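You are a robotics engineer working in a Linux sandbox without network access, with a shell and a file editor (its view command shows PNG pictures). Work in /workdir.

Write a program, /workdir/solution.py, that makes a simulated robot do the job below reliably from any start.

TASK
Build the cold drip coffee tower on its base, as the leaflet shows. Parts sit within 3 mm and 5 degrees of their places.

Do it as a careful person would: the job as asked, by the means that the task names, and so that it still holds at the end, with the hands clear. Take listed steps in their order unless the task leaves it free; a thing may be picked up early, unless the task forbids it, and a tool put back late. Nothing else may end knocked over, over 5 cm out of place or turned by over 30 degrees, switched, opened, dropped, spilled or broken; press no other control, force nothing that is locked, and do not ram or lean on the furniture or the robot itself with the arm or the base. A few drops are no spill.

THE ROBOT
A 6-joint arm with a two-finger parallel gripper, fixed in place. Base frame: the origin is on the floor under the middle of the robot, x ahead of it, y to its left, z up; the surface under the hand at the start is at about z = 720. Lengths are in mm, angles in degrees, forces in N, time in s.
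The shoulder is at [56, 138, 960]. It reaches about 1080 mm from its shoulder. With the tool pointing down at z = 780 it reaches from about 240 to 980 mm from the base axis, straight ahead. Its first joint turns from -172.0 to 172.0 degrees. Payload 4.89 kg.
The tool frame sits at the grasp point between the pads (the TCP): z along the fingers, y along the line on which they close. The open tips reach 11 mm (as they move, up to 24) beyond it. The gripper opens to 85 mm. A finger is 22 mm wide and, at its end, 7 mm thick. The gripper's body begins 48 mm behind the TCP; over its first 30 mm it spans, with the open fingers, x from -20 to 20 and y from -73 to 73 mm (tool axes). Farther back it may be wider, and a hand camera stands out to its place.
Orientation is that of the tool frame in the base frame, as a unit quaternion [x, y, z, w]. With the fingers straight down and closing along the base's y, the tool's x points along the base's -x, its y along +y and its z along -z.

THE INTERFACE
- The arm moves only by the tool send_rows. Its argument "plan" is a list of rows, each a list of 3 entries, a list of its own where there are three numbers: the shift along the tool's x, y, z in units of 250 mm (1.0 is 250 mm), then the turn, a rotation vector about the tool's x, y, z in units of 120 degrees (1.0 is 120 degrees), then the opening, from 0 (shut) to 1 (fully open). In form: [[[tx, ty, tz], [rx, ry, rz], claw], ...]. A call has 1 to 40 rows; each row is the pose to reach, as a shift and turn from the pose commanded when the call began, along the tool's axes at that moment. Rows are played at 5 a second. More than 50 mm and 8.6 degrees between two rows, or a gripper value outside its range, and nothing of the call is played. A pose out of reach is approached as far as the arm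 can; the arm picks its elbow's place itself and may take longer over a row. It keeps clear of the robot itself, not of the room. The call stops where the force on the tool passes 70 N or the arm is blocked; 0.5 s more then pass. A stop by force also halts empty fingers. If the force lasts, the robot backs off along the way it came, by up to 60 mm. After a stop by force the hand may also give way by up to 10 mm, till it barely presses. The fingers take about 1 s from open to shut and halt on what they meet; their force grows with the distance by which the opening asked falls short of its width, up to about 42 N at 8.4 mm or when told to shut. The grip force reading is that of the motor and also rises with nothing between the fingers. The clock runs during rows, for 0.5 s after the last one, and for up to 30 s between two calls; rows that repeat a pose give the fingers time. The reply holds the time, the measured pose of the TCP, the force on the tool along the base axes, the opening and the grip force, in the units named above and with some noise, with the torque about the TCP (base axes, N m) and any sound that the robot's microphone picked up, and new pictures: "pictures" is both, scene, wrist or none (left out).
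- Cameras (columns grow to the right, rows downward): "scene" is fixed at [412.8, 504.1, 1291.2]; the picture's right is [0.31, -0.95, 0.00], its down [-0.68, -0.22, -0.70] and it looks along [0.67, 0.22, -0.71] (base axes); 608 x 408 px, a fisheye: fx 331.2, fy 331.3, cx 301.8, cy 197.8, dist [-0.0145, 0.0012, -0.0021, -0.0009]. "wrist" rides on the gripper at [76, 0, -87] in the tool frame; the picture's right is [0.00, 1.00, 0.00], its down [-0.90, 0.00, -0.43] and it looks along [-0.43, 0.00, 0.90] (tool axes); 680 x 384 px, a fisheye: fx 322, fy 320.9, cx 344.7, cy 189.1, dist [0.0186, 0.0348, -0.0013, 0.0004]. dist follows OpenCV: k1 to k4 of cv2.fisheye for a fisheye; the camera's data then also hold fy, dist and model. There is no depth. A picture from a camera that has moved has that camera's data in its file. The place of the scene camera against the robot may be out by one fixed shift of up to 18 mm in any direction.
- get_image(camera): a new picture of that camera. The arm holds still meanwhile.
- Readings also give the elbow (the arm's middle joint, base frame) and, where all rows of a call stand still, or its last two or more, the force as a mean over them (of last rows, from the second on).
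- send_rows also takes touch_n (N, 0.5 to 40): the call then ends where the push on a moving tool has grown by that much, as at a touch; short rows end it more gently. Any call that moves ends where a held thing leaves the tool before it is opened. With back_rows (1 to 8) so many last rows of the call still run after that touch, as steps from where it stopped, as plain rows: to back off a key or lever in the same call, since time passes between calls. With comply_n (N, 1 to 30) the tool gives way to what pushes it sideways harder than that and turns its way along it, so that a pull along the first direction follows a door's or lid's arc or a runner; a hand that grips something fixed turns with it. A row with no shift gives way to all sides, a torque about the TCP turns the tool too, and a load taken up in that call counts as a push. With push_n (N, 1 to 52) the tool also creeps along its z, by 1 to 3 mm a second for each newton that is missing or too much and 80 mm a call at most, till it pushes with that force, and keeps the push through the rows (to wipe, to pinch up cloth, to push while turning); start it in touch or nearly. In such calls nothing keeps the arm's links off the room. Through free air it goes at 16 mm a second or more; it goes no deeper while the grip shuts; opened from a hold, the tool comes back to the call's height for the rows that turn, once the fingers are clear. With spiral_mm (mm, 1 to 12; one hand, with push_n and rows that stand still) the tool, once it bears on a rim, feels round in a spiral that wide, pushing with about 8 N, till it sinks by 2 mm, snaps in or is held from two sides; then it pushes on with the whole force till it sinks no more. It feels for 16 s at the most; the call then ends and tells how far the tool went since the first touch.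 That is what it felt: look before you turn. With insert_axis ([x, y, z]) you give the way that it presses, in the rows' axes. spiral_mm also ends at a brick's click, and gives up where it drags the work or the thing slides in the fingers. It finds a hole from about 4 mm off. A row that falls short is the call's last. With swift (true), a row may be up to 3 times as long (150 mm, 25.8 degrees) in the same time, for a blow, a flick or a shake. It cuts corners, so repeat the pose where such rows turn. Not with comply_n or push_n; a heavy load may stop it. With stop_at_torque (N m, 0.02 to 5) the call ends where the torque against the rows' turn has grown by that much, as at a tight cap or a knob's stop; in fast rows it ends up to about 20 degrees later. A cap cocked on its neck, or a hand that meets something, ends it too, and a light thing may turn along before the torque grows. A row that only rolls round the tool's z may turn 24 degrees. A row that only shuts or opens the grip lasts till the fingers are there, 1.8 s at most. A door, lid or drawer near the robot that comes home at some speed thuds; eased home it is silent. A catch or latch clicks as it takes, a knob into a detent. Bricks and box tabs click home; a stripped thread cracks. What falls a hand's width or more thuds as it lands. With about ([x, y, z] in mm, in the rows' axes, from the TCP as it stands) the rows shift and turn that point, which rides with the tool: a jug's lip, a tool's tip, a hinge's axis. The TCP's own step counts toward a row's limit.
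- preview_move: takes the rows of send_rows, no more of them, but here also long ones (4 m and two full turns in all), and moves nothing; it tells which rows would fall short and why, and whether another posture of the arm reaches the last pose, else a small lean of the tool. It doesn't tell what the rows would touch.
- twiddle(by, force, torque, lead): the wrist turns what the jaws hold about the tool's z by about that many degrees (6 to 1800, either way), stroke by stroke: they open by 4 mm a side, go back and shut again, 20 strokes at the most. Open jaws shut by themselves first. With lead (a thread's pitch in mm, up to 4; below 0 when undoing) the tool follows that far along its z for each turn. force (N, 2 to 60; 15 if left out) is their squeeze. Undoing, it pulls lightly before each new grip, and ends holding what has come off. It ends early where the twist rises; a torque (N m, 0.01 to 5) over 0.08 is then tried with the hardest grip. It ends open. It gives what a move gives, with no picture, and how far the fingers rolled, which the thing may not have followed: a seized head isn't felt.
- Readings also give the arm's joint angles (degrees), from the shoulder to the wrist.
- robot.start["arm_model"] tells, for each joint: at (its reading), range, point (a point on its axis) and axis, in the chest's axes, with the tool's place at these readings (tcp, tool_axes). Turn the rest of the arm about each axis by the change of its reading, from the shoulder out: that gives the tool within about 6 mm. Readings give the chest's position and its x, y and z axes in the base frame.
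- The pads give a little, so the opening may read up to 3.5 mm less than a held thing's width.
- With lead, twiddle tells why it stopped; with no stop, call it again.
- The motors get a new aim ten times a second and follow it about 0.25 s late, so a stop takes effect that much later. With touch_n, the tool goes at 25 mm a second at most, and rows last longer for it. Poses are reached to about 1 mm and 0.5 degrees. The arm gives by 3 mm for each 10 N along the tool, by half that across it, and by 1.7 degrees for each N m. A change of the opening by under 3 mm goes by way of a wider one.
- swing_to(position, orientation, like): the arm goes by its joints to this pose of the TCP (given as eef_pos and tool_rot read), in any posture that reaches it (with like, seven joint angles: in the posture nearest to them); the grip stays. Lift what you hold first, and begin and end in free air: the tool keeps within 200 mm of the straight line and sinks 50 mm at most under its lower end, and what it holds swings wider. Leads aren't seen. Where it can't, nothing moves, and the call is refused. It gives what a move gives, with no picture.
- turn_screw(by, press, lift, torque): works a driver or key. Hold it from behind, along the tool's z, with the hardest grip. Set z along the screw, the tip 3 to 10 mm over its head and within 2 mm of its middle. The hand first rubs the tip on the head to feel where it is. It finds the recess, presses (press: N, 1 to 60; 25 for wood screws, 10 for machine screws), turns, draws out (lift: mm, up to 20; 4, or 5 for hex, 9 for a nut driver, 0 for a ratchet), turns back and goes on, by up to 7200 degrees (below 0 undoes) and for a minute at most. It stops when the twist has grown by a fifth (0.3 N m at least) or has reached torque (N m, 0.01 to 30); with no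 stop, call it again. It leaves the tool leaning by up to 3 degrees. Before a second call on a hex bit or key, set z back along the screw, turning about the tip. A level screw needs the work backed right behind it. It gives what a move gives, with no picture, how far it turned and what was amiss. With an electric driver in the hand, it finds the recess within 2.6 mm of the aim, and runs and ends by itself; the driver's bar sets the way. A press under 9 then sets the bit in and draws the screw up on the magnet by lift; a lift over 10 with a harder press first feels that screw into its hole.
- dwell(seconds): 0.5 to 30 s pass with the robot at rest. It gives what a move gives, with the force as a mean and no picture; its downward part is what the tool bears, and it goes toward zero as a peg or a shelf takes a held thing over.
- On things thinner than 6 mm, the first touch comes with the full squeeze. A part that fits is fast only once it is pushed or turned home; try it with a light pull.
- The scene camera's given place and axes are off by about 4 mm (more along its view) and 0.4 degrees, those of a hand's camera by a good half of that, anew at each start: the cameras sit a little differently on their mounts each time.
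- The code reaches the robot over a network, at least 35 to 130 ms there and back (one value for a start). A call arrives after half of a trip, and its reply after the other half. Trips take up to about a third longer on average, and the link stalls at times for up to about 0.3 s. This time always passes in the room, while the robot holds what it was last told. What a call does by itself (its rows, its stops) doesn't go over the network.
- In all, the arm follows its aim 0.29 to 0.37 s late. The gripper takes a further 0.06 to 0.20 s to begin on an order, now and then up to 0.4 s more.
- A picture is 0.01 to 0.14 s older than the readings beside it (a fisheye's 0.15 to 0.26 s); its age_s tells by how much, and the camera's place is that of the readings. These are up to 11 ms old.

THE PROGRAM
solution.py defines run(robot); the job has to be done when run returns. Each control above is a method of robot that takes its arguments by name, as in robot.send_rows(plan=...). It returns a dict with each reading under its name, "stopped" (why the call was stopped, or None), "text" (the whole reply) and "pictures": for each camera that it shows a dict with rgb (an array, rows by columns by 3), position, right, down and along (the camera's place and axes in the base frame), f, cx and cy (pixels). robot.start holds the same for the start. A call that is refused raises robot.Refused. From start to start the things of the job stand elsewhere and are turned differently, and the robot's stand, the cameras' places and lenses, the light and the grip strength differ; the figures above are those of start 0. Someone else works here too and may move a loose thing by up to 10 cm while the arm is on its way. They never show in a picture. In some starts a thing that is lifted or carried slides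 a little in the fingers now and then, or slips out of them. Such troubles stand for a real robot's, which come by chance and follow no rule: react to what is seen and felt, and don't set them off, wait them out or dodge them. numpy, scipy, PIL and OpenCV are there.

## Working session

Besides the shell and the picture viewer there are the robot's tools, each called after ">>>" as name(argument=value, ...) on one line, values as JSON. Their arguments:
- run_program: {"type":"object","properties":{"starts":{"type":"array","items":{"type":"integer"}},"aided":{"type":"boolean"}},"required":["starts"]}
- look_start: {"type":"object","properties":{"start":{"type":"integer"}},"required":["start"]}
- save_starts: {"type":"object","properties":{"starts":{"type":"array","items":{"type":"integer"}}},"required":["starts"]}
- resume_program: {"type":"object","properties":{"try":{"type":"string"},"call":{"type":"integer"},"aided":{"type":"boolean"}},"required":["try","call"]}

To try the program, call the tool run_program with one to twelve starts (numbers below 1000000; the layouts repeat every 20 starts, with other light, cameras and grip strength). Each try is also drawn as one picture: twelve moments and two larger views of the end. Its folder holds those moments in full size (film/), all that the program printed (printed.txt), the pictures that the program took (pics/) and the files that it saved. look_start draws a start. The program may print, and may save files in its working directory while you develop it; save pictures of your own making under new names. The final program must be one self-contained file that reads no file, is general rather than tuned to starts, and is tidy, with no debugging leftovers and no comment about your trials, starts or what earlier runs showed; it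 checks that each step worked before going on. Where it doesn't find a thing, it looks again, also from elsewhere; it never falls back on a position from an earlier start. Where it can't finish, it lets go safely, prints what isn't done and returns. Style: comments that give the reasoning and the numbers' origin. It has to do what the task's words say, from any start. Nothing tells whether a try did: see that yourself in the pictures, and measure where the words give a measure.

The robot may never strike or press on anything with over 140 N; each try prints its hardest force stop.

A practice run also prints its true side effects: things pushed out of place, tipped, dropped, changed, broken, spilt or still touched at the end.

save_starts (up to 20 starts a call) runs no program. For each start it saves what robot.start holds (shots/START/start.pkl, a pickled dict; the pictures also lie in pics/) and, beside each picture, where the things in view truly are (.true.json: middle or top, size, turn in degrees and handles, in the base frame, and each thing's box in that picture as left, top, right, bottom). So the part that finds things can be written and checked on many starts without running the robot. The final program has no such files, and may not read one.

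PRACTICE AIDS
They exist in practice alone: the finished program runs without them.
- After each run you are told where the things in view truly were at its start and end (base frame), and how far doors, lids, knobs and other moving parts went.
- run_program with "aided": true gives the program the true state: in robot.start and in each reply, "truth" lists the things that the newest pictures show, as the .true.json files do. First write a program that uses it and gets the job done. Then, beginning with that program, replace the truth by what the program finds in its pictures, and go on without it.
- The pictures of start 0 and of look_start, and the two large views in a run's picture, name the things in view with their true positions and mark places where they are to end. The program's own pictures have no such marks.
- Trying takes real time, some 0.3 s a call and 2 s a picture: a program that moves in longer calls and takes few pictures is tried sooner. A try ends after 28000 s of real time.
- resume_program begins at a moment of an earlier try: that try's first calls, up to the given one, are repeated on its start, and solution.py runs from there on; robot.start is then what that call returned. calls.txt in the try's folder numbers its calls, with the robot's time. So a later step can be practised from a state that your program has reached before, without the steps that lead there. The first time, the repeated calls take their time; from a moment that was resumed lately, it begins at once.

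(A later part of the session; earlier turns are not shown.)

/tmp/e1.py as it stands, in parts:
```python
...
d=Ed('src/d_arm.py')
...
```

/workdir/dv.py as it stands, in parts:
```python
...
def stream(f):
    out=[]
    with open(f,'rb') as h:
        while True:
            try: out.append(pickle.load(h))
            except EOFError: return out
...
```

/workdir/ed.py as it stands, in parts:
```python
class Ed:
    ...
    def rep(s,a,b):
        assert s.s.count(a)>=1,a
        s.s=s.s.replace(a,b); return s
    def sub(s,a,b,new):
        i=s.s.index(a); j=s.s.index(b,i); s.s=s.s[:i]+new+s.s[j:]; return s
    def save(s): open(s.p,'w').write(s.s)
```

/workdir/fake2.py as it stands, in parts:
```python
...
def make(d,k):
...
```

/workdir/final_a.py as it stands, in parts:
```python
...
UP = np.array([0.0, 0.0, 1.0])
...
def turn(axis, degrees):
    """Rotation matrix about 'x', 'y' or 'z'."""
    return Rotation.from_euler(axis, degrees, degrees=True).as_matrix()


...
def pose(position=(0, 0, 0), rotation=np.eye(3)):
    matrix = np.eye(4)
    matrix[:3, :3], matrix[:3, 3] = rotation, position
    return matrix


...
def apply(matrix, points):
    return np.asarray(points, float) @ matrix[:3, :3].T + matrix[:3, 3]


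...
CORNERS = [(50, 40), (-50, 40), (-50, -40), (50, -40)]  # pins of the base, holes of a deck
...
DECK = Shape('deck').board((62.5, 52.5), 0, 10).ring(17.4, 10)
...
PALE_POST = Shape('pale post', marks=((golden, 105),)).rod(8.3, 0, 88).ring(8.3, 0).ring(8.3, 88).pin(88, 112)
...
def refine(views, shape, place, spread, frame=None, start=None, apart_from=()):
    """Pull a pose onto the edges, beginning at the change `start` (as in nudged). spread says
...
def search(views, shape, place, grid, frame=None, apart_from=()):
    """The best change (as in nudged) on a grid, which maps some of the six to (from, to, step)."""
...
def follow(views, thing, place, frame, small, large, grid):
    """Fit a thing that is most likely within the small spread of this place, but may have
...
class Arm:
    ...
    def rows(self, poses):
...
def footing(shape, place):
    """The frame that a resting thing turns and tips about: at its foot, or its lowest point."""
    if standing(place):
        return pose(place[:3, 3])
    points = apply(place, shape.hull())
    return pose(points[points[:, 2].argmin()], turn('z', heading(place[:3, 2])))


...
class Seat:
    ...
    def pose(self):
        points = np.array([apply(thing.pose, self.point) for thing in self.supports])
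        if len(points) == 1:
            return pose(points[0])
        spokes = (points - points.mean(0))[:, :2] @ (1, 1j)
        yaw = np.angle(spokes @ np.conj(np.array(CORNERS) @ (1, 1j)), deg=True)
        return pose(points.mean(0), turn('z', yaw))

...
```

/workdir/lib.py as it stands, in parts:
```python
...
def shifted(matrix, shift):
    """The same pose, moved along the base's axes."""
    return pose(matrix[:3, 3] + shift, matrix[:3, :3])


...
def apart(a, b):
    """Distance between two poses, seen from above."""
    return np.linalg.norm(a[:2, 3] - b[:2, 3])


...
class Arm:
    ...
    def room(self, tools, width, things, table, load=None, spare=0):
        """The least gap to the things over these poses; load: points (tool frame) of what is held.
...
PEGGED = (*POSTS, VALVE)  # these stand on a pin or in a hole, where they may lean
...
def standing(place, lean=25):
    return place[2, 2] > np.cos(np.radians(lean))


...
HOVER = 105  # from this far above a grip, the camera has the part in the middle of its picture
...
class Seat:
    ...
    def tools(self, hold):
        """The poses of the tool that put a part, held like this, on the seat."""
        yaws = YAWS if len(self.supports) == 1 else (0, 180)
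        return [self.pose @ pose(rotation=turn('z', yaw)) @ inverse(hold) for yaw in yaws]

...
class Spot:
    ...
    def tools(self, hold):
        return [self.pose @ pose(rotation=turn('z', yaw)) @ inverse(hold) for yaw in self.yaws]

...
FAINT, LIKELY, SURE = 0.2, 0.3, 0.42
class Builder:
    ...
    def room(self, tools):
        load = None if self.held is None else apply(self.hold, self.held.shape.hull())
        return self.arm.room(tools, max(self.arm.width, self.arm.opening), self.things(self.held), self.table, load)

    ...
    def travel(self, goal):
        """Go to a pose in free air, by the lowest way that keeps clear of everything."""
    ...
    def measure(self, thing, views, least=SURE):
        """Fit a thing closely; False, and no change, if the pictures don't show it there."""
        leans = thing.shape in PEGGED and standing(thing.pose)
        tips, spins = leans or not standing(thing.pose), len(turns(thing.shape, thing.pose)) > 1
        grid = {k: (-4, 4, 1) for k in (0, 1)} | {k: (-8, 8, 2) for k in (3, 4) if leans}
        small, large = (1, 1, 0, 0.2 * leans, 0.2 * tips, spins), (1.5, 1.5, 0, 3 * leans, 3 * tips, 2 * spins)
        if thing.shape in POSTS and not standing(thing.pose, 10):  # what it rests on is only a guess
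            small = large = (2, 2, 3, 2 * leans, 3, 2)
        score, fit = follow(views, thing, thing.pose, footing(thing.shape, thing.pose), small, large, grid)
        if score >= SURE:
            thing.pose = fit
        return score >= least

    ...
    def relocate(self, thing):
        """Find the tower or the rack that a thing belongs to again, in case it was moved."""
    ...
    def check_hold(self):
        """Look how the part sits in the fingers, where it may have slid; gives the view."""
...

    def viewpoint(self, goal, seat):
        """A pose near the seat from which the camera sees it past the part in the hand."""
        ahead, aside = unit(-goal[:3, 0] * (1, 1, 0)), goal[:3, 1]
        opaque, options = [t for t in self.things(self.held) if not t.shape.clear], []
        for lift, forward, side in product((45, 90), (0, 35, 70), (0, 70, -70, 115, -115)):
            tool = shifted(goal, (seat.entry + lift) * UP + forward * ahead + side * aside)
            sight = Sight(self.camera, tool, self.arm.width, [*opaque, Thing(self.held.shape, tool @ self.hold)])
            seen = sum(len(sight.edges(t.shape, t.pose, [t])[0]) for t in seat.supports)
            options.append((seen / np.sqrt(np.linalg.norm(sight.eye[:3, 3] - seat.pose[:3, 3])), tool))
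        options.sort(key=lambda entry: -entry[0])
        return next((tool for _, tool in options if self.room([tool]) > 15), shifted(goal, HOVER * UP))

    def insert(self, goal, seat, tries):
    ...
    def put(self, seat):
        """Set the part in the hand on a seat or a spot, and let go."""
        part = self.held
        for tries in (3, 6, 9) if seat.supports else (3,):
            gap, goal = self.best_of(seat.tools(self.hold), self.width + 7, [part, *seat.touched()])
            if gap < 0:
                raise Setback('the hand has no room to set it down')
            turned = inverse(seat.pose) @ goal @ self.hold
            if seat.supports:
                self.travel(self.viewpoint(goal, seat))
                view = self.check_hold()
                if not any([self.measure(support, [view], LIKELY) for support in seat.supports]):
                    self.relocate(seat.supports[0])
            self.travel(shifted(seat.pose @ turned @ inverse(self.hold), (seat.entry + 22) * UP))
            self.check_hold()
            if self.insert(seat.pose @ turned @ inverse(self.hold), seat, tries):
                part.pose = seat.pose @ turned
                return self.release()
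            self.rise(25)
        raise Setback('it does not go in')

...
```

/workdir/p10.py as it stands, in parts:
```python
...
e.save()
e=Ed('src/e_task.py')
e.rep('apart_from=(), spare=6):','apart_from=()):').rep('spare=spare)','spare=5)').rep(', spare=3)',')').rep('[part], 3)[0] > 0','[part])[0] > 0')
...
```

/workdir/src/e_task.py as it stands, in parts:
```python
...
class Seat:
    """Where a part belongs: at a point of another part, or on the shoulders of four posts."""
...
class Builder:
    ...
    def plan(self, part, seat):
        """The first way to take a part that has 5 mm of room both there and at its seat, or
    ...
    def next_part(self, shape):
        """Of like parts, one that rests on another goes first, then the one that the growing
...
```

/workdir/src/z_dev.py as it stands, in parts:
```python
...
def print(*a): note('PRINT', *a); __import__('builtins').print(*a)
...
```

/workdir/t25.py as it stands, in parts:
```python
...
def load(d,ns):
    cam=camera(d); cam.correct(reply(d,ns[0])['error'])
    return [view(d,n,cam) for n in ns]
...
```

```bash
cd /workdir && python3 - <<'E'
import glob,re,collections
n=collections.Counter(); rows=[]
for f in sorted(glob.glob('runs/01[1-9]_*/log.txt')+glob.glob('runs/020_*/log.txt')):
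    L=open(f).read().split('\n'); step=None; input=False
    for i,l in enumerate(L):
        m=re.search(r'STEP (\d+)',l)
        if m: step=int(m[1])
        if re.search(r'\] put ',l): input=True
        if re.search(r'\] (down|take|inspect) ',l): input=False
        if input and ' fit ' in l:
            name=re.search(r'fit ([a-z ]+) \d',l)[1]; n[step,name]+=1
            m=re.search(r'follow '+name+r' k([\d.-]+) m([\d.-]+)',L[i-1])
            if m and float(m[2])-float(m[1])>0.055: rows.append((f.split('/')[1],step,re.sub(r'\s+',' ',L[i-1].split('follow')[1].split('kept')[0]),re.sub(r'\s+',' ',l.split('ERR')[-1] if 'ERR' in l else '')))
print(sorted(n.items()))
for r in rows: print(*r)
E
for f in runs/01[1-9]_* runs/020_*; do grep -h "SETBACK" $f/log.txt; done | sed 's/.*SETBACK//' | sort | uniq -c | sort -rn | head -40
```

```text
[((0, 'base'), 57), ((0, 'coffee chamber'), 1), ((0, 'cork ring'), 1), ((0, 'dark post'), 1), ((0, 'deck'), 1), ((0, 'lid'), 1), ((0, 'pale post'), 2), ((0, 'reservoir'), 2), ((0, 'valve'), 1), ((1, 'catch glass'), 90), ((1, 'coffee chamber'), 1), ((1, 'deck'), 1), ((1, 'reservoir'), 2), ((2, 'base'), 52), ((2, 'dark post'), 7), ((2, 'deck'), 4), ((2, 'drip spreader'), 1), ((2, 'pale post'), 12), ((2, 'valve'), 1), ((3, 'base'), 54), ((3, 'coffee chamber'), 1), ((3, 'dark post'), 9), ((3, 'deck'), 1), ((3, 'drip spreader'), 2), ((3, 'pale post'), 10), ((3, 'rack'), 1), ((3, 'valve'), 1), ((4, 'base'), 51), ((4, 'dark post'), 14), ((4, 'deck'), 1), ((4, 'drip spreader'), 3), ((4, 'pale post'), 11), ((4, 'pump head'), 2), ((4, 'valve'), 3), ((5, 'base'), 48), ((5, 'dark post'), 2), ((5, 'pale post'), 4), ((5, 'rack'), 11), ((6, 'dark post'), 1), ((6, 'deck'), 3), ((6, 'drip spreader'), 1), ((6, 'pale post'), 192), ((6, 'reservoir'), 1),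 ((6, 'valve'), 1), ((7, 'deck'), 48), ((8, 'coffee chamber'), 47), ((8, 'dark post'), 2), ((9, 'dark post'), 19), ((9, 'pale post'), 47), ((9, 'valve'), 1), ((10, 'dark post'), 6), ((10, 'pale post'), 45), ((11, 'dark post'), 7), ((11, 'pale post'), 41), ((11, 'rack'), 1), ((12, 'dark post'), 4), ((12, 'pale post'), 39), ((12, 'rack'), 6), ((13, 'dark post'), 152), ((13, 'reservoir'), 1), ((13, 'valve'), 1), ((14, 'deck'), 35), ((15, 'pump head'), 2), ((15, 'reservoir'), 49), ((15, 'valve'), 2), ((15, 'valve socket'), 35), ((16, 'reservoir'), 34)]
012_start53 3  base k0.16 m0.48 [ 5. -0.2 0. 0. 0. 0.1]   [ 2.6 -3.9 0.5] tilt 0
012_start53 3  base k0.10 m0.61 [-4.9 -0.5 0. 0. 0. -0.1]   [-2.3 -4.4 0.5] tilt 0
012_start53 3  base k0.17 m0.62 [ 4.5 -0.6 0. 0. 0. 0.2]   [ 2.2 -5. 0.5] tilt 0
012_start57 10  pale post k0.50 m0.56 [-0.1 0.7 0. 3. -1.4 -0. ]   [ 0.2 0.2 -0. ] tilt 0
012_start57 15  reservoir k-0.03 m0.06 [-3.1 1. 0. 0. 0. 0. ]   [ 20.1 -13.7 -3. ] tilt 0
012_start57 15  reservoir k-0.02 m0.04 [-4.5 3.9 0. 0. 0. 0. ]   [18.6 28.5 -4. ] tilt 1
012_start57 15  reservoir k-0.02 m0.07 [-4.6 -1.9 0. 0. 0. 0. ]   [ 0.4 31.7 -4. ] tilt 0
012_start57 15  reservoir k-0.01 m0.07 [-3.8 -1.2 0. 0. 0. 0. ]   [ 0.2 31.4 -3. ] tilt 0
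012_start57 15  reservoir k-0.03 m0.07 [-3.6 -3.1 0. 0. 0. 0. ]   [-2.6 34.5 -3. ] tilt 0
012_start57 15  reservoir k-0.02 m0.07 [-3.3 -1.2 0. 0. 0. 0. ]   [-2.4 32.5 -3. ] tilt 0
012_start57 15  reservoir k-0.02 m0.05 [-0.6 -3.8 0. 0. 0. 0. ]   [ 0.8 34.8 -3. ] tilt 0
012_start57 15  reservoir k-0.01 m0.08 [-3.2 -1.8 0. 0. 0. 0. ]   [-2.2 33.8 -3. ] tilt 0
012_start57 15  reservoir k-0.01 m0.07 [-1.8 -3.8 0. 0. 0. 0. ]   [-0.9 31.8 -3. ] tilt 0
012_start57 15  reservoir k-0.01 m0.08 [-1.8 -3.7 0. 0. 0. 0. ]   [-0.8 31.9 -3. ] tilt 0
014_start72 13  dark post k0.49 m0.57 [-4.5 0.6 0. 0.4 2.4 0. ]   [ 0.1 -0.5 0.5] tilt 0
014_start74 9  pale post k0.49 m0.61 [ 0.5 -1.5 0. -1.5 -0. 0. ]   [ 0.3 0.3 -0. ] tilt 0
016_start77 1  catch glass k0.51 m0.65 [ 0.4 -1.6 0. 0. 0. 0. ]   [-0.8 -0.6 -0. ] tilt 180
016_start77 1  catch glass k0.49 m0.65 [ 1.5 -2.1 -0. 0. 0. 0. ]   [-0.2 -0.6 -0. ] tilt 180
016_start77 1  catch glass k0.53 m0.65 [ 0.2 -1.5 0. 0. 0. 0. ]   [ 0.1 -1.3 -0. ] tilt 180
017_start82 9  dark post k-0.04 m0.12 [-4. 2. 0. -5.6 2.5 0. ]   [-0.5 81.8 0.2] tilt 0
017_start83 2  pale post k-0.04 m0.27 [-3. -2.3 0. 5.7 -0.1 -0. ]   [70.7 -7.3 -0.3] tilt 0
017_start84 4  pale post k0.02 m0.19 [ 2.7 -3.5 0. 8.4 4.8 -0. ]   [-21.1 45.8 47.2] tilt 90
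017_start86 9  dark post k-0.04 m0.05 [ 3.1 1.8 0. 7.4 4.4 -0. ]   [-19.3 14.8 9.9] tilt 0
017_start86 10  dark post k-0.05 m0.03 [ 0.7 4.7 -2.5 -7.4 -7.6 0.6]   [ -4.3 -89.8 -0.7] tilt 0
017_start86 11  dark post k0.02 m0.16 [-0.9 3.9 0. 3. 7.8 -0. ]   [-56. 57.6 48.9] tilt 101
017_start87 5  dark post k0.09 m0.16 [-4.1 -3.3 0. 4.2 4. -0. ]   [-12.6 72.6 0.5] tilt 0
017_start87 11  dark post k-0.01 m0.32 [ 3.5 -0.1 0. -1.1 8.8 0. ]   [-7.8 -1.1 -0.2] tilt 0
019_start82 2  pale post k-0.06 m0.24 [-2.6 -2.6 0. 6.2 2.5 -0. ]   [-26.9 24.7 9.6] tilt 0
019_start82 3  pale post k-0.00 m0.11 [ 0.2 -5.7 -0. 3.2 -5.4 -0. ]   [-3.5 64.8 -0.3] tilt 0
019_start82 5  dark post k-0.02 m0.11 [-4.4 -2. 0. 9.2 2.8 0. ]   [-0.6 63.1 -0.3] tilt 0
019_start83 2  pale post k-0.04 m0.24 [ 0.3 -4.6 0. 6.9 -4. 0. ]   [ 70.1 -10.6 -0.5] tilt 0
019_start83 10  dark post k-0.15 m0.69 [ 4. 7. 0. -0.8 3.1 -0. ]   [-3.1 -1.1 0.4] tilt 0
019_start84 4  pale post k0.03 m0.09 [-3.2 -3.2 0. 4.3 0.1 0. ]   [18.8 63. 48. ] tilt 90
019_start86 4  pale post k0.04 m0.17 [-2.2 -3.7 0. -7.8 6.4 -0. ]   [ 58.4 -27.9 52.2] tilt 98
019_start86 9  dark post k0.06 m0.36 [-0.3 -2.6 0. -5.7 10. 0. ]   [-5. 6.3 -0.7] tilt 16
019_start89 9  dark post k0.01 m0.14 [-2.7 4.9 0. -5.7 -0.8 -0. ]   [ 0.8 -62.7 0.2] tilt 0
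019_start89 12  dark post k-0.05 m0.13 [ 0.6 5. 0. -1.4 7.6 -0. ]   [ 32.7 -53.1 48. ] tilt 90
019_start90 15  valve k0.03 m0.19 [-4.1 -0.5 0. 4.4 -2.2 0. ]  
019_start92 9  pale post k0.52 m0.60 [ 0.4 -3.5 0. -2.3 -0. -0. ]   [ 0.4 -2. -0. ] tilt 0
019_start92 12  dark post k-0.05 m0.11 [-3.3 -0.2 0. -6.2 3.4 0. ]   [ 40.7 -20. 51.1] tilt 99
019_start95 2  pale post k-0.07 m0.07 [-0. -3.6 0. 6.1 -5.2 0. ]   [ 68.1 -11.5 -0.5] tilt 0
019_start95 9  dark post k0.07 m0.18 [ 0.6 -1. 0. 2.8 5.4 0. ]   [-25.6 16.9 10.2] tilt 0
019_start95 10  dark post k0.13 m0.31 [ 1.7 -2.9 0. 7.8 8.7 -0. ]   [-6.8 7.3 -0.7] tilt 0
020_start100 3  pale post k-0.02 m0.08 [-3.6 0.1 0. 5.8 8.8 0. ]   [ -5.1 -78.7 -1. ] tilt 0
020_start101 11  dark post k-0.04 m0.03 [ 3.5 0.2 0. -0.3 8. 0. ]   [ -6.1 -72.1 0.5] tilt 0
020_start97 3  pale post k-0.05 m0.04 [-1.1 0.4 -0. 0.6 7.7 0. ]   [-39.9 9.7 9.5] tilt 0
020_start97 9  dark post k0.00 m0.14 [-1.9 2.6 0. -7.1 1.4 -0. ]   [ 1.9 83.5 0. ] tilt 0
020_start98 4  dark post k0.06 m0.28 [-1.3 3.2 0. 5.7 8.3 -0. ]   [-5. 10.6 -0.4] tilt 20
020_start98 4  dark post k0.06 m0.28 [-1.3 3.2 0. 5.7 8.3 -0. ]   [-5. 10.6 -0.4] tilt 20
020_start98 9  dark post k0.03 m0.21 [-1.4 -4.3 -0.6 6.6 0. -1.8]   [-46.7 29. 40.7] tilt 78
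020_start99 4  pale post k0.03 m0.24 [-0.8 -3.5 0. 4.7 7.9 0. ]   [19.7 56.9 47.3] tilt 90
     51  pale post it slipped out of the fingers
     51  dark post it slipped out of the fingers
     50  dark post it is not where it was
     33  valve the fingers met something
     27  deck it slipped out of the fingers
     23  lid the fingers met something
     20  reservoir it slipped out of the fingers
     20  pale post the hand has no room to set it down
     18  drip spreader it slipped out of the fingers
     18  deck the hand has no room to take it there
     18  dark post the fingers met something
     18  catch glass it slipped out of the fingers
     16  valve it slipped out of the fingers
     16  coffee chamber it slipped out of the fingers
     14  pale post the hand has no room to take it there
     14  lid it slipped out of the fingers
     13  deck it does not sit right
     12  valve the hand has no room to take it
     10  drip spreader the hand has no room to take it there
     10  cork ring it slipped out of the fingers
     10  cork ring it does not go in
      9  catch glass the hand has no room to take it there
      8  valve it is not where it was
      8  deck nothing that is in its way can be moved
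      6  valve it does not go in
      6  reservoir the arm did not get there (stopped in row 12: the force on the tool passed its limit at 70 N (the readings are from after the stop); the commanded pose is now the measured one)
      6  reservoir it is not where it was
      6  deck it is not seen clearly
      6  dark post the hand has no room to set it down
      5  reservoir the arm did not get there (stopped in row 13: the force on the tool passed its limit at 70 N (the readings are from after the stop); the commanded pose is now the measured one)
      5  pale post nothing that is in its way can be moved
      5  deck it is not where it was
      4  pale post it is nowhere to be seen
      4  deck the fingers met something
      4  dark post it does not go in
      4  cork ring the fingers met something
      4  coffee chamber it does not sit right
      3  pale post it does not go in
      3  catch glass it is not seen clearly
      2  reservoir the hand has no room to take it theregrep: runs/011_start0/log.txt: No such file or directory
```

```bash
cd /workdir && cat > t56.py <<'E'
# dark post seats: pin alone vs deck hole vs pin bound to the hole, against the dark post's later inspection
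from t28 import *
import re
rows=[]
for d in sorted(glob.glob('runs/01[2-9]_*')+glob.glob('runs/020_*'))[int(sys.argv[1])::2]+(['rep/021_start112'] if sys.argv[1]=='0' else []):
    try: log=open(d+'/log.txt').read().split('\n'); fits=stream(d+'/fits.pkl')
    except Exception: continue
    step=None
    for i,l in enumerate(log):
        m=re.search(r'STEP (\d+)',l)
        if m: step=int(m[1])
        if step in (9,10,11,12) and ' fit pale post 1' in l:
            n=int(re.search(r' v(\d+)\]',l)[1])
            try: v,=load(d,[n])
            except Exception: continue
            old=[p for k,a,p,t in fits if k==n and a=='pale post'][0]
            ref=[p for k,a,p,t in fits if n<k<=n+4 and a=='dark post' and t=='inspect']
            near=lambda s:min((t for t in v.th if t.shape is s),key=lambda t:np.linalg.norm(t.pose[:3,3]-apply(old,88*UP*(s is DECK))))
            post,deck=near(PALE_POST),near(DECK); b=object.__new__(Builder)
            sc,fit=follow([v],deck,deck.pose,footing(DECK,deck.pose),(1,1,0,0,0,1),(1.5,1.5,0,0,0,2),{0:(-4,4,1),1:(-4,4,1)})
            holes=apply(fit,[(*c,10) for c in CORNERS]); hole=holes[np.linalg.norm(holes-apply(old,98*UP),axis=1).argmin()]
            p2=refine([v],PALE_POST,pose(hole-98*UP),(.5,.5,0,.2,.2,0),pose(hole),None,[post])
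            r=ref[-1][:2,3] if ref else np.full(2,np.nan)
            rows.append(np.r_[sc,apply(old,98*UP)[:2]-r,hole[:2]-r,apply(p2,98*UP)[:2]-r,apply(p2,98*UP)[:2]-hole[:2]])
            if sc<.5 or np.abs(rows[-1][1:]).max()>1.2 or 'rep' in d: print(d,n,rows[-1],flush=True)
R=np.array(rows); print(len(R),'deck score min/med',R[:,0].min(),np.median(R[:,0]))
for k,nm in ((1,'pin alone'),(3,'hole'),(5,'bound'),(7,'bound-hole')):
    e=np.linalg.norm(R[:,k:k+2],axis=1); e=e[np.isfinite(e)]; print(nm,np.percentile(e,[50,90,99,100]))
E
(OMP_NUM_THREADS=1 python3 t56.py 0 > o0.txt 2>&1 & OMP_NUM_THREADS=1 python3 t56.py 1 > o1.txt 2>&1; wait); cat o0.txt o1.txt
```

```text
runs/013_start60 76 [ 0.44   nan   nan   nan   nan   nan   nan -0.06  0.66]
runs/013_start62 72 [ 0.49   nan   nan   nan   nan   nan   nan  0.68 -0.15]
runs/014_start68 81 [ 0.6   0.38  0.05  1.44  0.24  0.97  0.27 -0.47  0.04]
runs/014_start68 87 [ 0.56  0.43  0.31  1.87  1.44  1.12  0.52 -0.74 -0.91]
runs/014_start70 75 [ 0.62  0.32 -0.04 -0.14  1.36  0.74  0.2   0.88 -1.16]
runs/014_start70 87 [ 0.62  1.14  0.22  1.45  0.61  1.57  0.46  0.12 -0.15]
runs/014_start70 93 [ 0.58  0.7  -0.28  1.41  1.11  1.25  0.1  -0.16 -1.01]
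runs/014_start72 85 [ 0.4   0.01  0.34  0.48 -0.23  0.03  0.29 -0.45  0.52]
runs/014_start72 91 [ 0.53  0.18 -0.13  1.21 -0.07  0.32 -0.14 -0.89 -0.07]
runs/014_start74 75 [ 0.59 -0.34  0.61 -0.09  0.53 -0.22  1.27 -0.12  0.74]
runs/014_start74 87 [ 0.5   0.38 -0.17  0.45  0.45  0.66 -0.06  0.21 -0.51]
runs/017_start82 145 [ 0.59  0.37  0.08  1.62  0.3   0.61 -0.17 -1.02 -0.47]
runs/017_start86 128 [ 0.64  0.79  0.66  0.67  1.25  0.78  0.85  0.11 -0.4 ]
runs/018_start85 75 [ 0.67  0.33  0.11 -0.01 -1.3   0.53 -0.26  0.54  1.04]
runs/018_start85 87 [ 0.46  0.69 -0.38  0.45  0.06  0.88 -0.39  0.43 -0.44]
runs/018_start89 99 [ 0.67  0.53  1.21  1.04  1.83  0.16  1.66 -0.88 -0.17]
runs/018_start89 105 [ 0.59  0.65  1.25  0.88  0.98  0.25  1.64 -0.63  0.67]
runs/018_start89 111 [ 0.53 -0.4  -0.88 -0.68  1.11 -0.75 -0.44 -0.06 -1.55]
runs/018_start89 117 [ 0.58  0.36 -0.67  0.35  1.35 -0.04 -0.23 -0.39 -1.58]
runs/018_start91 97 [ 0.62  0.2  -0.08  1.83  0.15  0.54 -0.06 -1.28 -0.22]
runs/018_start91 109 [ 0.58  0.13 -1.73  0.77 -0.78  0.59 -1.94 -0.18 -1.16]
runs/018_start93 93 [ 0.65 -0.56  0.93 -0.8   1.28 -0.35  0.9   0.45 -0.38]
runs/018_start93 105 [ 0.55  1.28  0.08  0.89  1.51  1.2   0.99  0.31 -0.52]
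runs/019_start89 144 [ 0.57  0.71  1.29  0.82  0.11  0.4   1.41 -0.42  1.3 ]
runs/019_start92 150 [ 0.52  0.41  1.03  1.7   0.31  0.89  0.61 -0.81  0.3 ]
runs/019_start92 170 [ 0.68  1.11  1.25  2.02 -0.07  1.42  0.66 -0.6   0.73]
runs/020_start102 79 [ 0.45  0.36 -0.27 -0.49  0.01  0.47 -0.26  0.96 -0.27]
runs/020_start102 85 [ 0.5   0.55  0.48  0.85 -0.41  0.7   0.4  -0.15  0.82]
runs/020_start96 91 [ 0.48 -0.02  0.75  0.95  0.35  0.39  0.57 -0.56  0.22]
runs/020_start98 121 [ 0.57  1.   -0.39  1.13  0.14  1.42 -0.31  0.29 -0.45]
runs/020_start98 127 [ 0.62 -0.12  0.11  1.58 -0.31  0.7  -0.23 -0.88  0.08]
runs/020_start98 133 [ 0.49 -0.15  0.78  0.59  0.37  0.48  0.57 -0.11  0.19]
rep/021_start112 77 [ 0.6   0.51  0.16 -0.03 -0.38  0.58  0.15  0.61  0.52]
rep/021_start112 83 [ 0.48 -0.56 -0.12 -0.39 -0.4  -0.55 -0.25 -0.16  0.15]
rep/021_start112 89 [ 0.54   nan   nan   nan   nan   nan   nan -0.42 -0.01]
rep/021_start112 91 [0.51  nan  nan  nan  nan  nan  nan 0.18 0.33]
rep/021_start112 93 [0.54  nan  nan  nan  nan  nan  nan 0.5  0.31]
84 deck score min/med 0.3956323062739787 0.5734099761126445
pin alone [0.58 1.15 1.69 1.73]
hole [0.97 1.7  2.2  2.36]
bound [0.74 1.46 1.8  2.03]
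bound-hole [0.69 1.17 1.62 1.63]
runs/013_start65 76 [ 0.47   nan   nan   nan   nan   nan   nan -0.16 -0.48]
runs/014_start69 99 [ 0.63 -0.58 -0.59 -1.82 -0.22 -1.94 -0.09 -0.13  0.12]
runs/014_start71 81 [ 0.59  0.37  0.21  1.29 -0.75  0.81 -0.05 -0.48  0.7 ]
runs/014_start73 96 [ 0.56 -0.26 -0.17 -1.38  0.53 -0.53 -0.04  0.85 -0.57]
runs/016_start79 136 [ 0.57 -0.01  0.45  0.93  1.39  0.15  0.34 -0.79 -1.06]
runs/017_start87 186 [ 0.61  0.24 -0.06  0.82 -1.22  0.42 -0.43 -0.39  0.79]
runs/017_start87 202 [ 0.52  0.3   0.16  0.93 -1.24  0.41 -0.12 -0.52  1.12]
runs/018_start88 76 [ 0.48  0.46  0.1  -0.79  0.94  0.27  0.39  1.06 -0.55]
runs/018_start88 82 [ 0.61  0.22  0.67  1.07  1.55  0.31  0.95 -0.76 -0.61]
runs/018_start88 94 [ 0.53 -0.17  0.22 -0.17  1.95 -0.27  0.66 -0.09 -1.29]
runs/018_start92 83 [ 0.64 -0.04  0.16  0.72 -1.3   0.4  -0.34 -0.32  0.96]
runs/018_start92 89 [ 0.51  0.04  0.3   1.23 -0.06  0.37  0.07 -0.86  0.14]
runs/018_start92 95 [ 0.54  0.32 -0.29  0.65 -1.98  0.55 -0.78 -0.1   1.2 ]
runs/018_start92 101 [ 0.66  0.26  1.31  0.42 -0.44  0.49  0.66  0.06  1.1 ]
runs/018_start94 83 [ 0.53 -0.58  0.87 -0.54  1.07 -0.3   1.33  0.24  0.26]
runs/018_start94 89 [ 0.6   0.78 -0.35  1.11  0.79  1.27  0.24  0.16 -0.54]
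runs/018_start94 95 [ 0.43  0.12 -0.07 -0.29  0.83 -0.61  1.33 -0.33  0.49]
runs/019_start83 137 [ 0.59  0.76 -0.42  0.35  1.2   0.76 -0.19  0.4  -1.4 ]
runs/019_start83 153 [ 0.45  0.96  1.22  1.52  0.77  1.1   1.25 -0.42  0.49]
runs/019_start90 116 [ 0.64  0.77 -0.14  1.85  0.2   1.3  -0.2  -0.55 -0.4 ]
runs/019_start90 153 [ 0.54 -0.26 -0.33  1.26 -0.68  0.32 -0.35 -0.94  0.32]
runs/019_start90 171 [ 0.6   0.66 -0.64  1.88 -0.23  1.5  -0.56 -0.38 -0.33]
runs/019_start95 149 [ 0.58  1.19 -0.51  1.07 -0.26  1.42 -0.32  0.35 -0.06]
runs/019_start95 171 [ 0.52  0.66  1.44  1.89  1.09  1.11  1.64 -0.78  0.55]
runs/019_start95 181 [ 0.54  0.24  0.13  1.58 -0.09  0.52 -0.05 -1.06  0.04]
runs/020_start101 91 [ 0.54  0.45 -0.04  0.91  1.31  0.77  0.05 -0.14 -1.27]
runs/020_start101 113 [ 0.48 -0.21  0.46  1.03  0.09  0.35  0.3  -0.68  0.22]
runs/020_start101 119 [ 0.56  0.98 -0.08  1.23  0.9   1.29  0.08  0.06 -0.82]
runs/020_start103 91 [ 0.61  0.04 -0.44  1.39  1.46  0.53  0.06 -0.86 -1.4 ]
runs/020_start103 113 [ 0.54  0.23 -0.16  1.79  0.74  0.75  0.16 -1.04 -0.59]
runs/020_start99 106 [ 0.48  0.04  0.73  0.12 -0.45 -0.05 -0.93 -0.17 -0.48]
runs/020_start99 128 [ 0.6   1.07 -0.56  1.48 -0.33  1.14 -0.3  -0.34  0.02]
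93 deck score min/med 0.42648025683932317 0.5707407535349508
pin alone [0.51 1.16 1.56 1.58]
hole [1.11 1.87 2.11 2.18]
bound [0.64 1.4  1.96 1.98]
bound-hole [0.71 1.24 1.47 1.64]
```

```bash
cd /workdir && python3 - <<'E'
import glob,re,collections
R=collections.defaultdict(list)
for f in sorted(glob.glob('runs/01[3-9]_*/log.txt')+glob.glob('runs/020_*/log.txt')):
    for blk in re.split(r'(?=\] STEP )',open(f).read())[1:]:
        m=re.match(r'\] STEP (\d+) ([a-z ]+) t',blk)
        if 'INJECT' in blk or 'slipped' in blk: continue
        n=len(re.findall(r'down 3 ',blk))
        R[int(m[1]),m[2]].append(n)
        if n>6: print(f,m[1],m[2],n)
for k in sorted(R): print(k,sorted(collections.Counter(R[k]).items()))
E
```

```text
runs/013_start63/log.txt 16 lid 7
runs/014_start72/log.txt 1 cork ring 11
runs/016_start77/log.txt 1 cork ring 190
runs/017_start83/log.txt 5 pale post 38
runs/018_start93/log.txt 1 cork ring 12
(0, 'catch glass') [(1, 33)]
(1, 'cork ring') [(1, 23), (2, 10), (3, 2), (5, 3), (11, 1), (12, 1), (190, 1)]
(2, 'pale post') [(1, 37)]
(3, 'pale post') [(1, 37)]
(4, 'pale post') [(1, 39)]
(5, 'pale post') [(1, 32), (2, 2), (3, 3), (4, 1), (5, 1), (38, 1)]
(6, 'deck') [(1, 33), (2, 1)]
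(7, 'coffee chamber') [(1, 31), (2, 1)]
(8, 'drip spreader') [(0, 1), (1, 28)]
(9, 'dark post') [(1, 34)]
(10, 'dark post') [(1, 34)]
(11, 'dark post') [(1, 33), (2, 1)]
(12, 'dark post') [(1, 29), (3, 1)]
(13, 'deck') [(0, 1), (1, 28)]
(14, 'reservoir') [(1, 21)]
(15, 'valve') [(0, 7), (2, 6), (3, 11), (4, 1)]
(16, 'lid') [(1, 15), (2, 2), (3, 2), (4, 2), (7, 1)]
```

```bash
cd /workdir && for d in 014_start72 018_start93; do echo $d; sed -n '/STEP 0 /,/STEP 2 /p' runs/$d/log.txt | grep "down\|hold\|fit catch\|inspect" | tail -24 | cut -c1-150; done; echo; sed -n '/STEP 5 /,/STEP 6 /p' runs/017_start83/log.txt | grep -v "follow" | cut -c1-150 | head -50; for f in runs/01[3-9]_* runs/020_*; do n=$(sed -n '/STEP 5 /,/STEP 6 /p' $f/log.txt | grep -c "down 3"); [ $n -gt 1 ] && echo $f $n; done
```

```text
014_start72
[74 v22] hold 0.56 [ 0.1 -0.  -0.1 -0.   0.   0. ] w 56.20 ERR [ 0.2 -0.2  0.4] tilt 0
[76 v22] down 3 [0. 0.] short 0.67 at [0.5 0.1] F [-0.2, 0.2, 1.4] True
[83 v24] inspect catch glass 0.68 [ 0.6 -0.   0.  -0.1  0.   0. ] k0.68 m0.68 ERR [-0.5 -0.3 -0. ] tilt 0
[95 v27] hold 0.73 [ 0.3  0.1 -4.8 -0.1  1.  -0. ] w 57.80 ERR [-0.1  0.   0.8] tilt 0
[95 v27]  fit catch glass 1 0.76 moved [-0.  -0.1  0. ] [0. 0. 0.] ERR [-0.5 -0.4 -0. ] tilt 0
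[98 v28] hold 0.72 [ 0.  -0.1 -0.  -0.   0.1  0. ] w 57.80 ERR [-0.4 -0.1  1.3] tilt 1
[100 v28] down 3 [0. 0.] short 7.39 at [ 0.3 -0.6] F [-1.4, -0.7, 1.2] True
[103 v28] down 3 [-0.4  0.4] short 4.49 at [-0.5  0.6] F [0.4, -0.3, -0.3] True
[106 v28] down 3 [0.8 0.8] short 7.49 at [0.6 0.7] F [-0.3, 0.5, 1.2] True
[111 v29] hold 0.77 [-0.   0.1 -0.1 -0.   0.1  0. ] w 57.80 ERR [-0.8 -0.1  1. ] tilt 1
[111 v29]  fit catch glass 1 0.77 moved [-0.1  0.8  0. ] [0. 0. 0.] ERR [ 0.4 -0.6 -0. ] tilt 0
[114 v30] hold 0.75 [ 0.1 -0.1  0.   0.1 -0.  -0. ] w 57.80 ERR [-0.7 -0.2  1. ] tilt 1
[116 v30] down 3 [0. 0.] short 7.72 at [-0.1 -0.2] F [0.2, -0.1, 0.4] True
[119 v30] down 3 [0.  0.8] short 7.52 at [0.4 0.8] F [-0.7, 0.4, 1.3] True
[122 v30] down 3 [-1.2  0. ] short 8.12 at [-1.6  0.5] F [0.1, 0.4, -0.5] True
[125 v30] down 3 [ 0.8 -0.8] short 7.62 at [ 0.8 -1.4] F [0.3, 0.5, -0.4] True
[128 v30] down 3 [-0.8 -1.2] short 7.72 at [-1.2 -1. ] F [0.7, -0.6, 0.1] True
[131 v30] down 3 [1.6 0.4] short 7.72 at [1.4 0.5] F [0.1, -0.8, 0.1] True
[136 v31] hold 0.76 [-0.   0.1 -0.  -0.   0.1  0. ] w 57.80 ERR [0.  0.4 0.4] tilt 1
[136 v31]  fit catch glass 1 0.77 moved [ 0.6 -0.3  0. ] [0. 0. 0.] ERR [-0.   0.1 -0. ] tilt 0
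[139 v32] hold 0.73 [ 0.1 -0.1 -0.   0.   0.   0. ] w 57.80 ERR [-1.  -0.5  1.2] tilt 1
[141 v32] down 3 [0. 0.] short 7.39 at [ 0.6 -0. ] F [-0.1, 0.2, 1.1] True
[144 v32] down 3 [-0.8  0. ] short 1.99 at [-0.9  0.2] F [0.6, -0.2, -0.5] True
[151 v34] inspect cork ring 0.83 [ 0.1  0.1  0.  -0.1  0.1  0. ] k0.83 m0.84 ERR [ 0.1  0.2 -0.4] tilt 0
018_start93
[87 v22] down 3 [0. 0.] short 0.37 at [-0.5  0.6] F [0.2, 0.4, 0.2] True
[94 v24] inspect catch glass 0.65 [-0.3  0.5  0.   0.1  0.1  0. ] k0.65 m0.65 ERR [ 0.3  0.1 -0. ] tilt 0
[110 v27] hold 0.73 [ 0.1  0.1 -0.1  0.1  0.5 -0. ] w 57.80 ERR [0.4 0.6 0.3] tilt 0
[110 v27]  fit catch glass 1 0.65 moved [0.3 0.2 0. ] [0. 0. 0.] ERR [ 0.6  0.3 -0. ] tilt 0
[113 v28] hold 0.78 [ 0.  -0.  -0.1 -0.1  0.2  0. ] w 57.80 ERR [0.4 0.1 0.4] tilt 0
[115 v28] down 3 [0. 0.] short 6.78 at [1.5 0.7] F [-0.6, 0.7, 0.8] True
[118 v28] down 3 [-0.4  0. ] short 6.68 at [-0.4 -0.3] F [-0.3, 0.5, 0.5] True
[121 v28] down 3 [-0.4  0.8] short 6.78 at [-0.5  0.6] F [0.0, 0.5, 0.5] True
[126 v29] hold 0.72 [ 0.1  0.   0.1  0.  -0.2  0. ] w 57.80 ERR [-0.7 -0.4 -0.2] tilt 0
[126 v29]  fit catch glass 1 0.66 moved [0.5 0.5 0. ] [0. 0. 0.] ERR [ 0.   0.8 -0. ] tilt 0
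[129 v30] hold 0.74 [-0.1  0.  -0.1 -0.2  0.4  0. ] w 57.80 ERR [-0.6  0.3 -0.1] tilt 1
[131 v30] down 3 [0. 0.] short 6.52 at [-0.9 -1.1] F [0.7, 0.4, 0.4] True
[134 v30] down 3 [0.  0.4] short 5.52 at [-0.3 -0.6] F [0.7, -0.2, -1.1] True
[137 v30] down 3 [0.4 0.4] short 3.72 at [-0.4  0.9] F [0.7, -0.9, 0.3] True
[140 v30] down 3 [1.2 0. ] short 4.22 at [0.9 1. ] F [-0.6, -0.8, 0.4] True
[143 v30] down 3 [ 1.2 -0.8] short 4.62 at [ 1.5 -2.1] F [0.7, -0.9, 0.9] True
[146 v30] down 3 [ 1.2 -0.4] short 4.52 at [ 1.8 -0.8] F [0.6, -0.4, 0.0] True
[151 v31] hold 0.69 [-0.5  0.1 -3.  -0.1  1.6  0. ] w 57.80 ERR [ 0.8  0.2 -0.8] tilt 2
[151 v31]  fit catch glass 1 0.65 moved [0.6 0.4 0. ] [0. 0. 0.] ERR [ 0.6  0.2 -0. ] tilt 0
[154 v32] hold 0.76 [-0.  -0.  -0.1 -0.2  0.4  0. ] w 57.80 ERR [ 0.7  0.5 -0.4] tilt 1
[156 v32] down 3 [0. 0.] short 6.66 at [ 2.  -0.3] F [0.7, 1.0, 0.0] True
[159 v32] down 3 [0. 0.] short 6.76 at [1.6 0. ] F [-0.5, -0.4, 0.9] True
[162 v32] down 3 [-0.4  0. ] short 1.66 at [ 0.3 -0.2] F [0.6, 0.6, -0.1] True
[169 v34] inspect cork ring 0.85 [-0.4 -0.4  0.   0.   0.1  0. ] k0.85 m0.86 ERR [ 0.3 -0.3 -0.4] tilt 0

[274 v70] STEP 5 pale post t 605.60
[274 v70] PRINT pale post: the hand has no room to take it there; trying again
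[274 v70] SETBACK pale post the hand has no room to take it there
[275 v70] take dark post [546.1 367.2 730. ] yaw,pitch [30.  0.] open 33 room 27.92
[278 v71]  fit dark post 1 0.65 moved [0.1 0.8 0. ] [-0.   0.1  0. ] ERR [ 0.3 -0.   0.5] tilt 0
[280 v72]  fit dark post 1 0.70 moved [-0.   0.1  0. ] [-0. -0. -0.] ERR [0.2 0.1 0.5] tilt 0
[280 v72]  fit dark post 2 0.73 moved [ 0.  -0.1  0. ] [ 0.  0. -0.] ERR [0.3 0.1 0.5] tilt 0
[283 v72] grip 16.90 23.80 miss [-0.7 -0.5 -0.2] F [0.0, 0.3, -0.5]
[284 v72] put 83.26 [15.  0.]
[287 v73] hold 0.74 [-0.3  0.2  0.   0.3  0.5  0. ] w 16.90 ERR [ 1.1 -0.1 -0.3] tilt 0
[289 v73] down 3 [0. 0.] short -0.21 at [0.6 0.6] F [-0.2, -0.8, 0.7] True
[292 v73] take pale post [576.2 383.5 739.5] yaw,pitch [152.7  20. ] open 25 room 1.39
[295 v74] spot pale post 0.42 [576.1 382.8 740.3] tilt 98.72 ERR [-0.6 -0.3 -0.2] tilt 97
[297 v75]  fit pale post 1 0.65 moved [1.  0.6 1.1] [ 0.6  1.2 -0.3] ERR [ 0.1  0.  -0.3] tilt 97
[297 v75]  fit pale post 2 0.68 moved [-0.3  0.1 -1. ] [-0.3 -0.6  0.1] ERR [-0.1  0.2 -0.6] tilt 97
[300 v75] grip 16.90 24.20 miss [ 0.5  0.3 -0.5] F [0.5, 0.2, -0.5]
[301 v75] put 22.48 [107.7  27.8]
[304 v76] hold 0.70 [-0.1 -0.1 -1.1 -0.3 -0.1  0. ] w 16.90 ERR [-0.4  0.2 -0.3] tilt 90
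[306 v76] down 3 [0. 0.] short 6.38 at [0.6 0.1] F [-0.2, -0.2, 0.6] True
[309 v76] down 3 [-0.8  0. ] short 6.48 at [-0.3  0.5] F [-0.2, 0.3, 0.1] True
[312 v76] down 3 [-0.4 -0.8] short 6.48 at [-0.1 -0.7] F [-0.2, -0.1, 0.5] True
[314 v76] put 21.95 [107.9  28. ]
[317 v77] hold 0.69 [ 0.2 -0.  -0.2 -0.1 -0.2 -0. ] w 16.90 ERR [-0.3 -0.2 -0.1] tilt 90
[319 v77] down 3 [0. 0.] short 6.88 at [0.5 0.4] F [1.1, 0.3, 0.5] True
[322 v77] down 3 [-0.4 -0.4] short 6.88 at [ 0.4 -0.3] F [-0.9, 0.3, 0.1] True
[325 v77] down 3 [-1.2  0. ] short 6.58 at [-1.  -0.6] F [-0.4, -0.1, 0.2] True
[328 v77] down 3 [-0.8  1.2] short 6.48 at [-0.6  0.6] F [0.5, 0.0, 0.4] True
[331 v77] down 3 [ 0.8 -1.6] short 6.78 at [ 0.5 -2.6] F [-0.3, 0.5, 0.3] True
[334 v77] down 3 [0.8 1.6] short 6.78 at [0.6 1.8] F [-0.3, 0.1, 0.4] True
[336 v77] put 21.19 [107.9  28.2]
[339 v78] hold 0.69 [ 0.  -0.  -0.1 -0.  -0.  -0. ] w 16.90 ERR [-0.5  0.3  0.2] tilt 90
[341 v78] down 3 [0. 0.] short 6.85 at [ 0. -0.] F [0.2, -0.4, -0.2] True
[344 v78] down 3 [-0.4  0.4] short 6.85 at [0.1 1.2] F [0.7, -0.5, 0.1] True
[347 v78] down 3 [-0.4 -0.8] short 6.85 at [ 0.2 -1.8] F [0.0, -0.5, -0.5] True
[350 v78] down 3 [-1.2  0. ] short 6.75 at [-0.8 -0. ] F [-0.4, 0.2, 1.2] True
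[353 v78] down 3 [1.6 0. ] short 6.75 at [1.4 0.3] F [0.7, 0.7, -0.1] True
[356 v78] down 3 [-1.6 -0.8] short 6.85 at [-0.8 -0.6] F [0.1, 0.2, 0.7] True
[359 v78] down 3 [-1.6  1.2] short 6.85 at [-1.9  0.9] F [-0.5, 0.5, 0.7] True
[362 v78] down 3 [ 1.6 -1.2] short 6.95 at [ 1.7 -1.3] F [0.5, -0.5, 0.5] True
[365 v78] down 3 [0.8 2. ] short 6.75 at [1.  2.6] F [0.0, -0.4, 0.9] True
[367 v78] PRINT pale post: it does not go in; trying again
[367 v78] SETBACK pale post it does not go in
[367 v78] put 1.67 [152.9  18.9]
[370 v79] hold 0.66 [ 0.3 -0.1  0.3 -0.3 -0.8  0. ] w 16.90 ERR [ 0.3 -0.1 -0.9] tilt 99
[372 v79] down 3 [0. 0.] short 0.30 at [0.4 0.6] F [0.8, 0.1, -0.8] True
[375 v79] take pale post [576.7 383.5 740.5] yaw,pitch [152.8  20. ] open 25 room 1.68
[378 v80] spot pale post 0.41 [576.4 384.3 737.9] tilt 96.61 ERR [-0.1  0.  -0.6] tilt 97
[380 v81]  fit pale post 1 0.66 moved [-0.4 -0.5  0.6] [-0.  -0.   0.2] ERR [-0.4 -0.3  0.1] tilt 97
[380 v81]  fit pale post 2 0.68 moved [0.1 0.  0. ] [ 0.1  0.2 -0. ] ERR [-0.3 -0.3 -0. ] tilt 97
[383 v81] grip 16.70 23.80 miss [-0.3  0.  -1. ] F [0.6, -0.9, 0.2]
runs/017_start83 38
runs/017_start84 7
runs/017_start86 2
runs/017_start87 4
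runs/019_start83 3
runs/019_start84 5
runs/019_start86 2
runs/019_start95 3
runs/020_start100 3
runs/020_start98 2
runs/020_start99 4
```

```bash
cd /workdir && cp -r src src_v7 && python3 - <<'E'
from ed import Ed
e=Ed('src/e_task.py')
e.rep('''        leans = thing.shape in PEGGED and standing(thing.pose)
''','''        pinned = thing in self.built and any(t.shape is DECK for t in self.built[self.built.index(thing):])
        leans = thing.shape in PEGGED and standing(thing.pose) and not pinned  # a deck holds its posts upright
''')
e.sub('''    def viewpoint(self, goal, seat):''','''        ahead, aside = unit''','''    def viewpoints(self, goal, seat):
        """The best pose from which the camera sees the seat past the part in the hand, and the
        best one well away from that."""
''')
e.rep('''        options.sort(key=lambda entry: -entry[0])
        return next((tool for _, tool in options if self.room([tool]) > 15), shifted(goal, HOVER * UP))
''','''        tools = [tool for _, tool in sorted(options, key=lambda entry: -entry[0]) if self.room([tool]) > 15]
        tools.append(shifted(goal, HOVER * UP))
        return tools[:1] + [tool for tool in tools if apart(tool, tools[0]) > 100][:1]

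    def find_seat(self, goal, seat, doubt):
        """Measure the supports. Little of them may show, so it takes two views when in doubt,
        or when the first one shifts a support by more than its play of 1.5 mm."""
        places, views = {support: support.pose for support in seat.supports}, []
        for tool in self.viewpoints(goal, seat):
            self.travel(tool)
            views.append(self.check_hold())
            for support, place in places.items():
                support.pose = place
            if not any([self.measure(support, views, LIKELY) for support in places]):
                self.relocate(seat.supports[0])
                return
            shifts = [apply(support.pose - place, seat.point) for support, place in places.items()]
            if not doubt and np.linalg.norm(shifts, axis=1).max() < 1.5:
                return
''')
e.rep('''                self.travel(self.viewpoint(goal, seat))
                view = self.check_hold()
                if not any([self.measure(support, [view], LIKELY) for support in seat.supports]):
                    self.relocate(seat.supports[0])
''','''                self.find_seat(goal, seat, doubt=tries > 3)
''')
e.save()
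E
./build.sh; grep -n "def find_seat" -B16 -A18 lib.py | head -60; cat t49.py
```

```text
1489-        return view
1490-
1491-    def viewpoints(self, goal, seat):
1492-        """The best pose from which the camera sees the seat past the part in the hand, and the
1493-        best one well away from that."""
1494-        ahead, aside = unit(-goal[:3, 0] * (1, 1, 0)), goal[:3, 1]
1495-        opaque, options = [t for t in self.things(self.held) if not t.shape.clear], []
1496-        for lift, forward, side in product((45, 90), (0, 35, 70), (0, 70, -70, 115, -115)):
1497-            tool = shifted(goal, (seat.entry + lift) * UP + forward * ahead + side * aside)
1498-            sight = Sight(self.camera, tool, self.arm.width, [*opaque, Thing(self.held.shape, tool @ self.hold)])
1499-            seen = sum(len(sight.edges(t.shape, t.pose, [t])[0]) for t in seat.supports)
1500-            options.append((seen / np.sqrt(np.linalg.norm(sight.eye[:3, 3] - seat.pose[:3, 3])), tool))
1501-        tools = [tool for _, tool in sorted(options, key=lambda entry: -entry[0]) if self.room([tool]) > 15]
1502-        tools.append(shifted(goal, HOVER * UP))
1503-        return tools[:1] + [tool for tool in tools if apart(tool, tools[0]) > 100][:1]
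1504-
1505:    def find_seat(self, goal, seat, doubt):
1506-        """Measure the supports. Little of them may show, so it takes two views when in doubt,
1507-        or when the first one shifts a support by more than its play of 1.5 mm."""
1508-        places, views = {support: support.pose for support in seat.supports}, []
1509-        for tool in self.viewpoints(goal, seat):
1510-            self.travel(tool)
1511-            views.append(self.check_hold())
1512-            for support, place in places.items():
1513-                support.pose = place
1514-            if not any([self.measure(support, views, LIKELY) for support in places]):
1515-                self.relocate(seat.supports[0])
1516-                return
1517-            shifts = [apply(support.pose - place, seat.point) for support, place in places.items()]
1518-            if not doubt and np.linalg.norm(shifts, axis=1).max() < 1.5:
1519-                return
1520-
1521-    def insert(self, goal, seat, tries):
1522-        """Lower the part to the goal. Where it lands on a rim, lift it and try the likeliest
1523-        spot beside that one: chamfers and play catch about 1.2 mm, the aim is good to 0.8."""
from fake2 import *
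# whole build with a fake arm, on each layout
lib.print=lambda *a:b.out.append('SET '+a[0][:50])
for lay in eval(sys.argv[1]):
    d=[x for x in sorted(glob.glob('runs/01[3-9]_*')) if int(x.split('start')[1])%20==lay and os.path.exists(x+'/state00.pkl')][-1]
    b=make(d,0); b.take_stock=lambda:None; b.inspect=lambda *a:None; t0=time.time()
    def seek(t):
        for k in (15,16):
            for dd in [x for x in sorted(glob.glob('runs/01[3-9]_*')) if int(x.split('start')[1])%20==lay and os.path.exists(x+'/state16.pkl')]:
                f=[x for x in stream(dd+'/fits.pkl') if x[1]=='valve' and x[3]=='spot']; 
                if f: t.pose=f[0][2]; return
        raise Stuck('no valve')
    b.seek=seek
    try: b.build(); res='ok'
    except Stuck as e: res='FAIL '+str(e)
    print(lay,d[-7:],res,'t%.0f'%(time.time()-t0),[(i,o) for i,o in enumerate(b.out) if not(o.startswith('p0 ') and int(o.split('gap')[1])>=8)][:9],flush=True)
```

```bash
cd /workdir && python3 - <<'E'
from ed import Ed
e=Ed('src/e_task.py')
e.rep('''            shifts = [apply(support.pose - place, seat.point) for support, place in places.items()]
''','''            shifts = [apply(t.pose, seat.point) - apply(place, seat.point) for t, place in places.items()]
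''')
e.save()
E
./build.sh; cat > t57.py <<'E'
from fake2 import *
b=make('runs/020_start100',6); decks=[t for t in b.loose if t.shape is DECK]
d=min(decks,key=lambda t:np.linalg.norm(t.pose[:2,3]-(678,531))); d.pose=pose((688.4,465.9,742),turn('z',-43.7))
part=b.next_part(DECK); print(part.pose[:3,3]); seat=Seat(b.built[3:7],(0,0,88)); p=b.plan(part,seat); print(p.room,p.width,p.opening,p.tool[:3,3])
E
(python3 t57.py; OMP_NUM_THREADS=1 timeout 500 python3 t49.py "range(0,20,3)") > o0.txt 2>&1 & OMP_NUM_THREADS=1 timeout 560 python3 replay.py 021_start112 445 >/dev/null; wait; cat o0.txt; sed -n '/STEP 9/,$p' rep/021_start112/log.txt | grep "pale\|INSERT\|OFF" | cut -c1-170
```

```text
[688.4 465.9 742. ]
8.786666666666747 39 55 [711.2  489.76 760.59]
0 start80 ok t17 [(15, 'p45 gap31')]
3 start83 ok t17 [(6, 'p0 gap5'), (13, 'p0 gap6'), (16, 'p45 gap25')]
6 start86 ok t17 [(15, 'p45 gap10')]
9 start89 ok t19 [(13, 'p0 gap5'), (15, 'p35 gap5')]
12 start92 ok t21 [(15, 'p45 gap16')]
15 start95 FAIL no valve t16 [(6, 'p-26 gap6'), (13, 'p-26 gap6')]
18 start78 ok t17 [(16, 'p45 gap31')]
```

```bash
cd /workdir && tail -12 rep/021_start112/log.txt | cut -c1-200; grep -c . rep/021_start112/log.txt; grep -n "OFF" rep/021_start112/log.txt | head -4
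```

```text
[176 v40] INSERT seat [692.   27.1 720. ] tool [692.2  26.5 744.2] False
[178 v40] put 47.33 [-15.    3.4]
[183 v40] OFF 186.49
[183 v41]   follow cork ring k-0.03 m0.11 [ -0.7  -0.1  13.9  -0.1 -13.5   0. ] kept [ 0.6 -0.1  0.2 -0.1 -0.2  0. ]
[183 v41] hold 0.11 [ -0.7  -0.1  13.9  -0.1 -13.5   0. ] w 57.10 
[183 v41] INSERT seat [639.  -25.9 720. ] tool [639.2 -26.6 744.2] False
[185 v41] put 47.33 [-30.    3.4]
[187 v41] OFF 213.35
[187 v42]   follow cork ring k0.03 m0.22 [-0.3 -0.2 13.1 -0.3 -2.4  0. ] kept [ 0.5 -0.4  0.1 -0.  -0.6  0. ]
[187 v42] hold 0.22 [-0.3 -0.2 13.1 -0.3 -2.4  0. ] w 57.10 
[187 v42] INSERT seat [586.  -78.9 720. ] tool [586.  -79.6 744.2] False
[201 v42] END cpu 99.64
111
3:[40 v10] OFF 3.25
50:[134 v29] OFF 100.89
53:[140 v30] OFF 62.50
57:[144 v31] OFF 107.90
```

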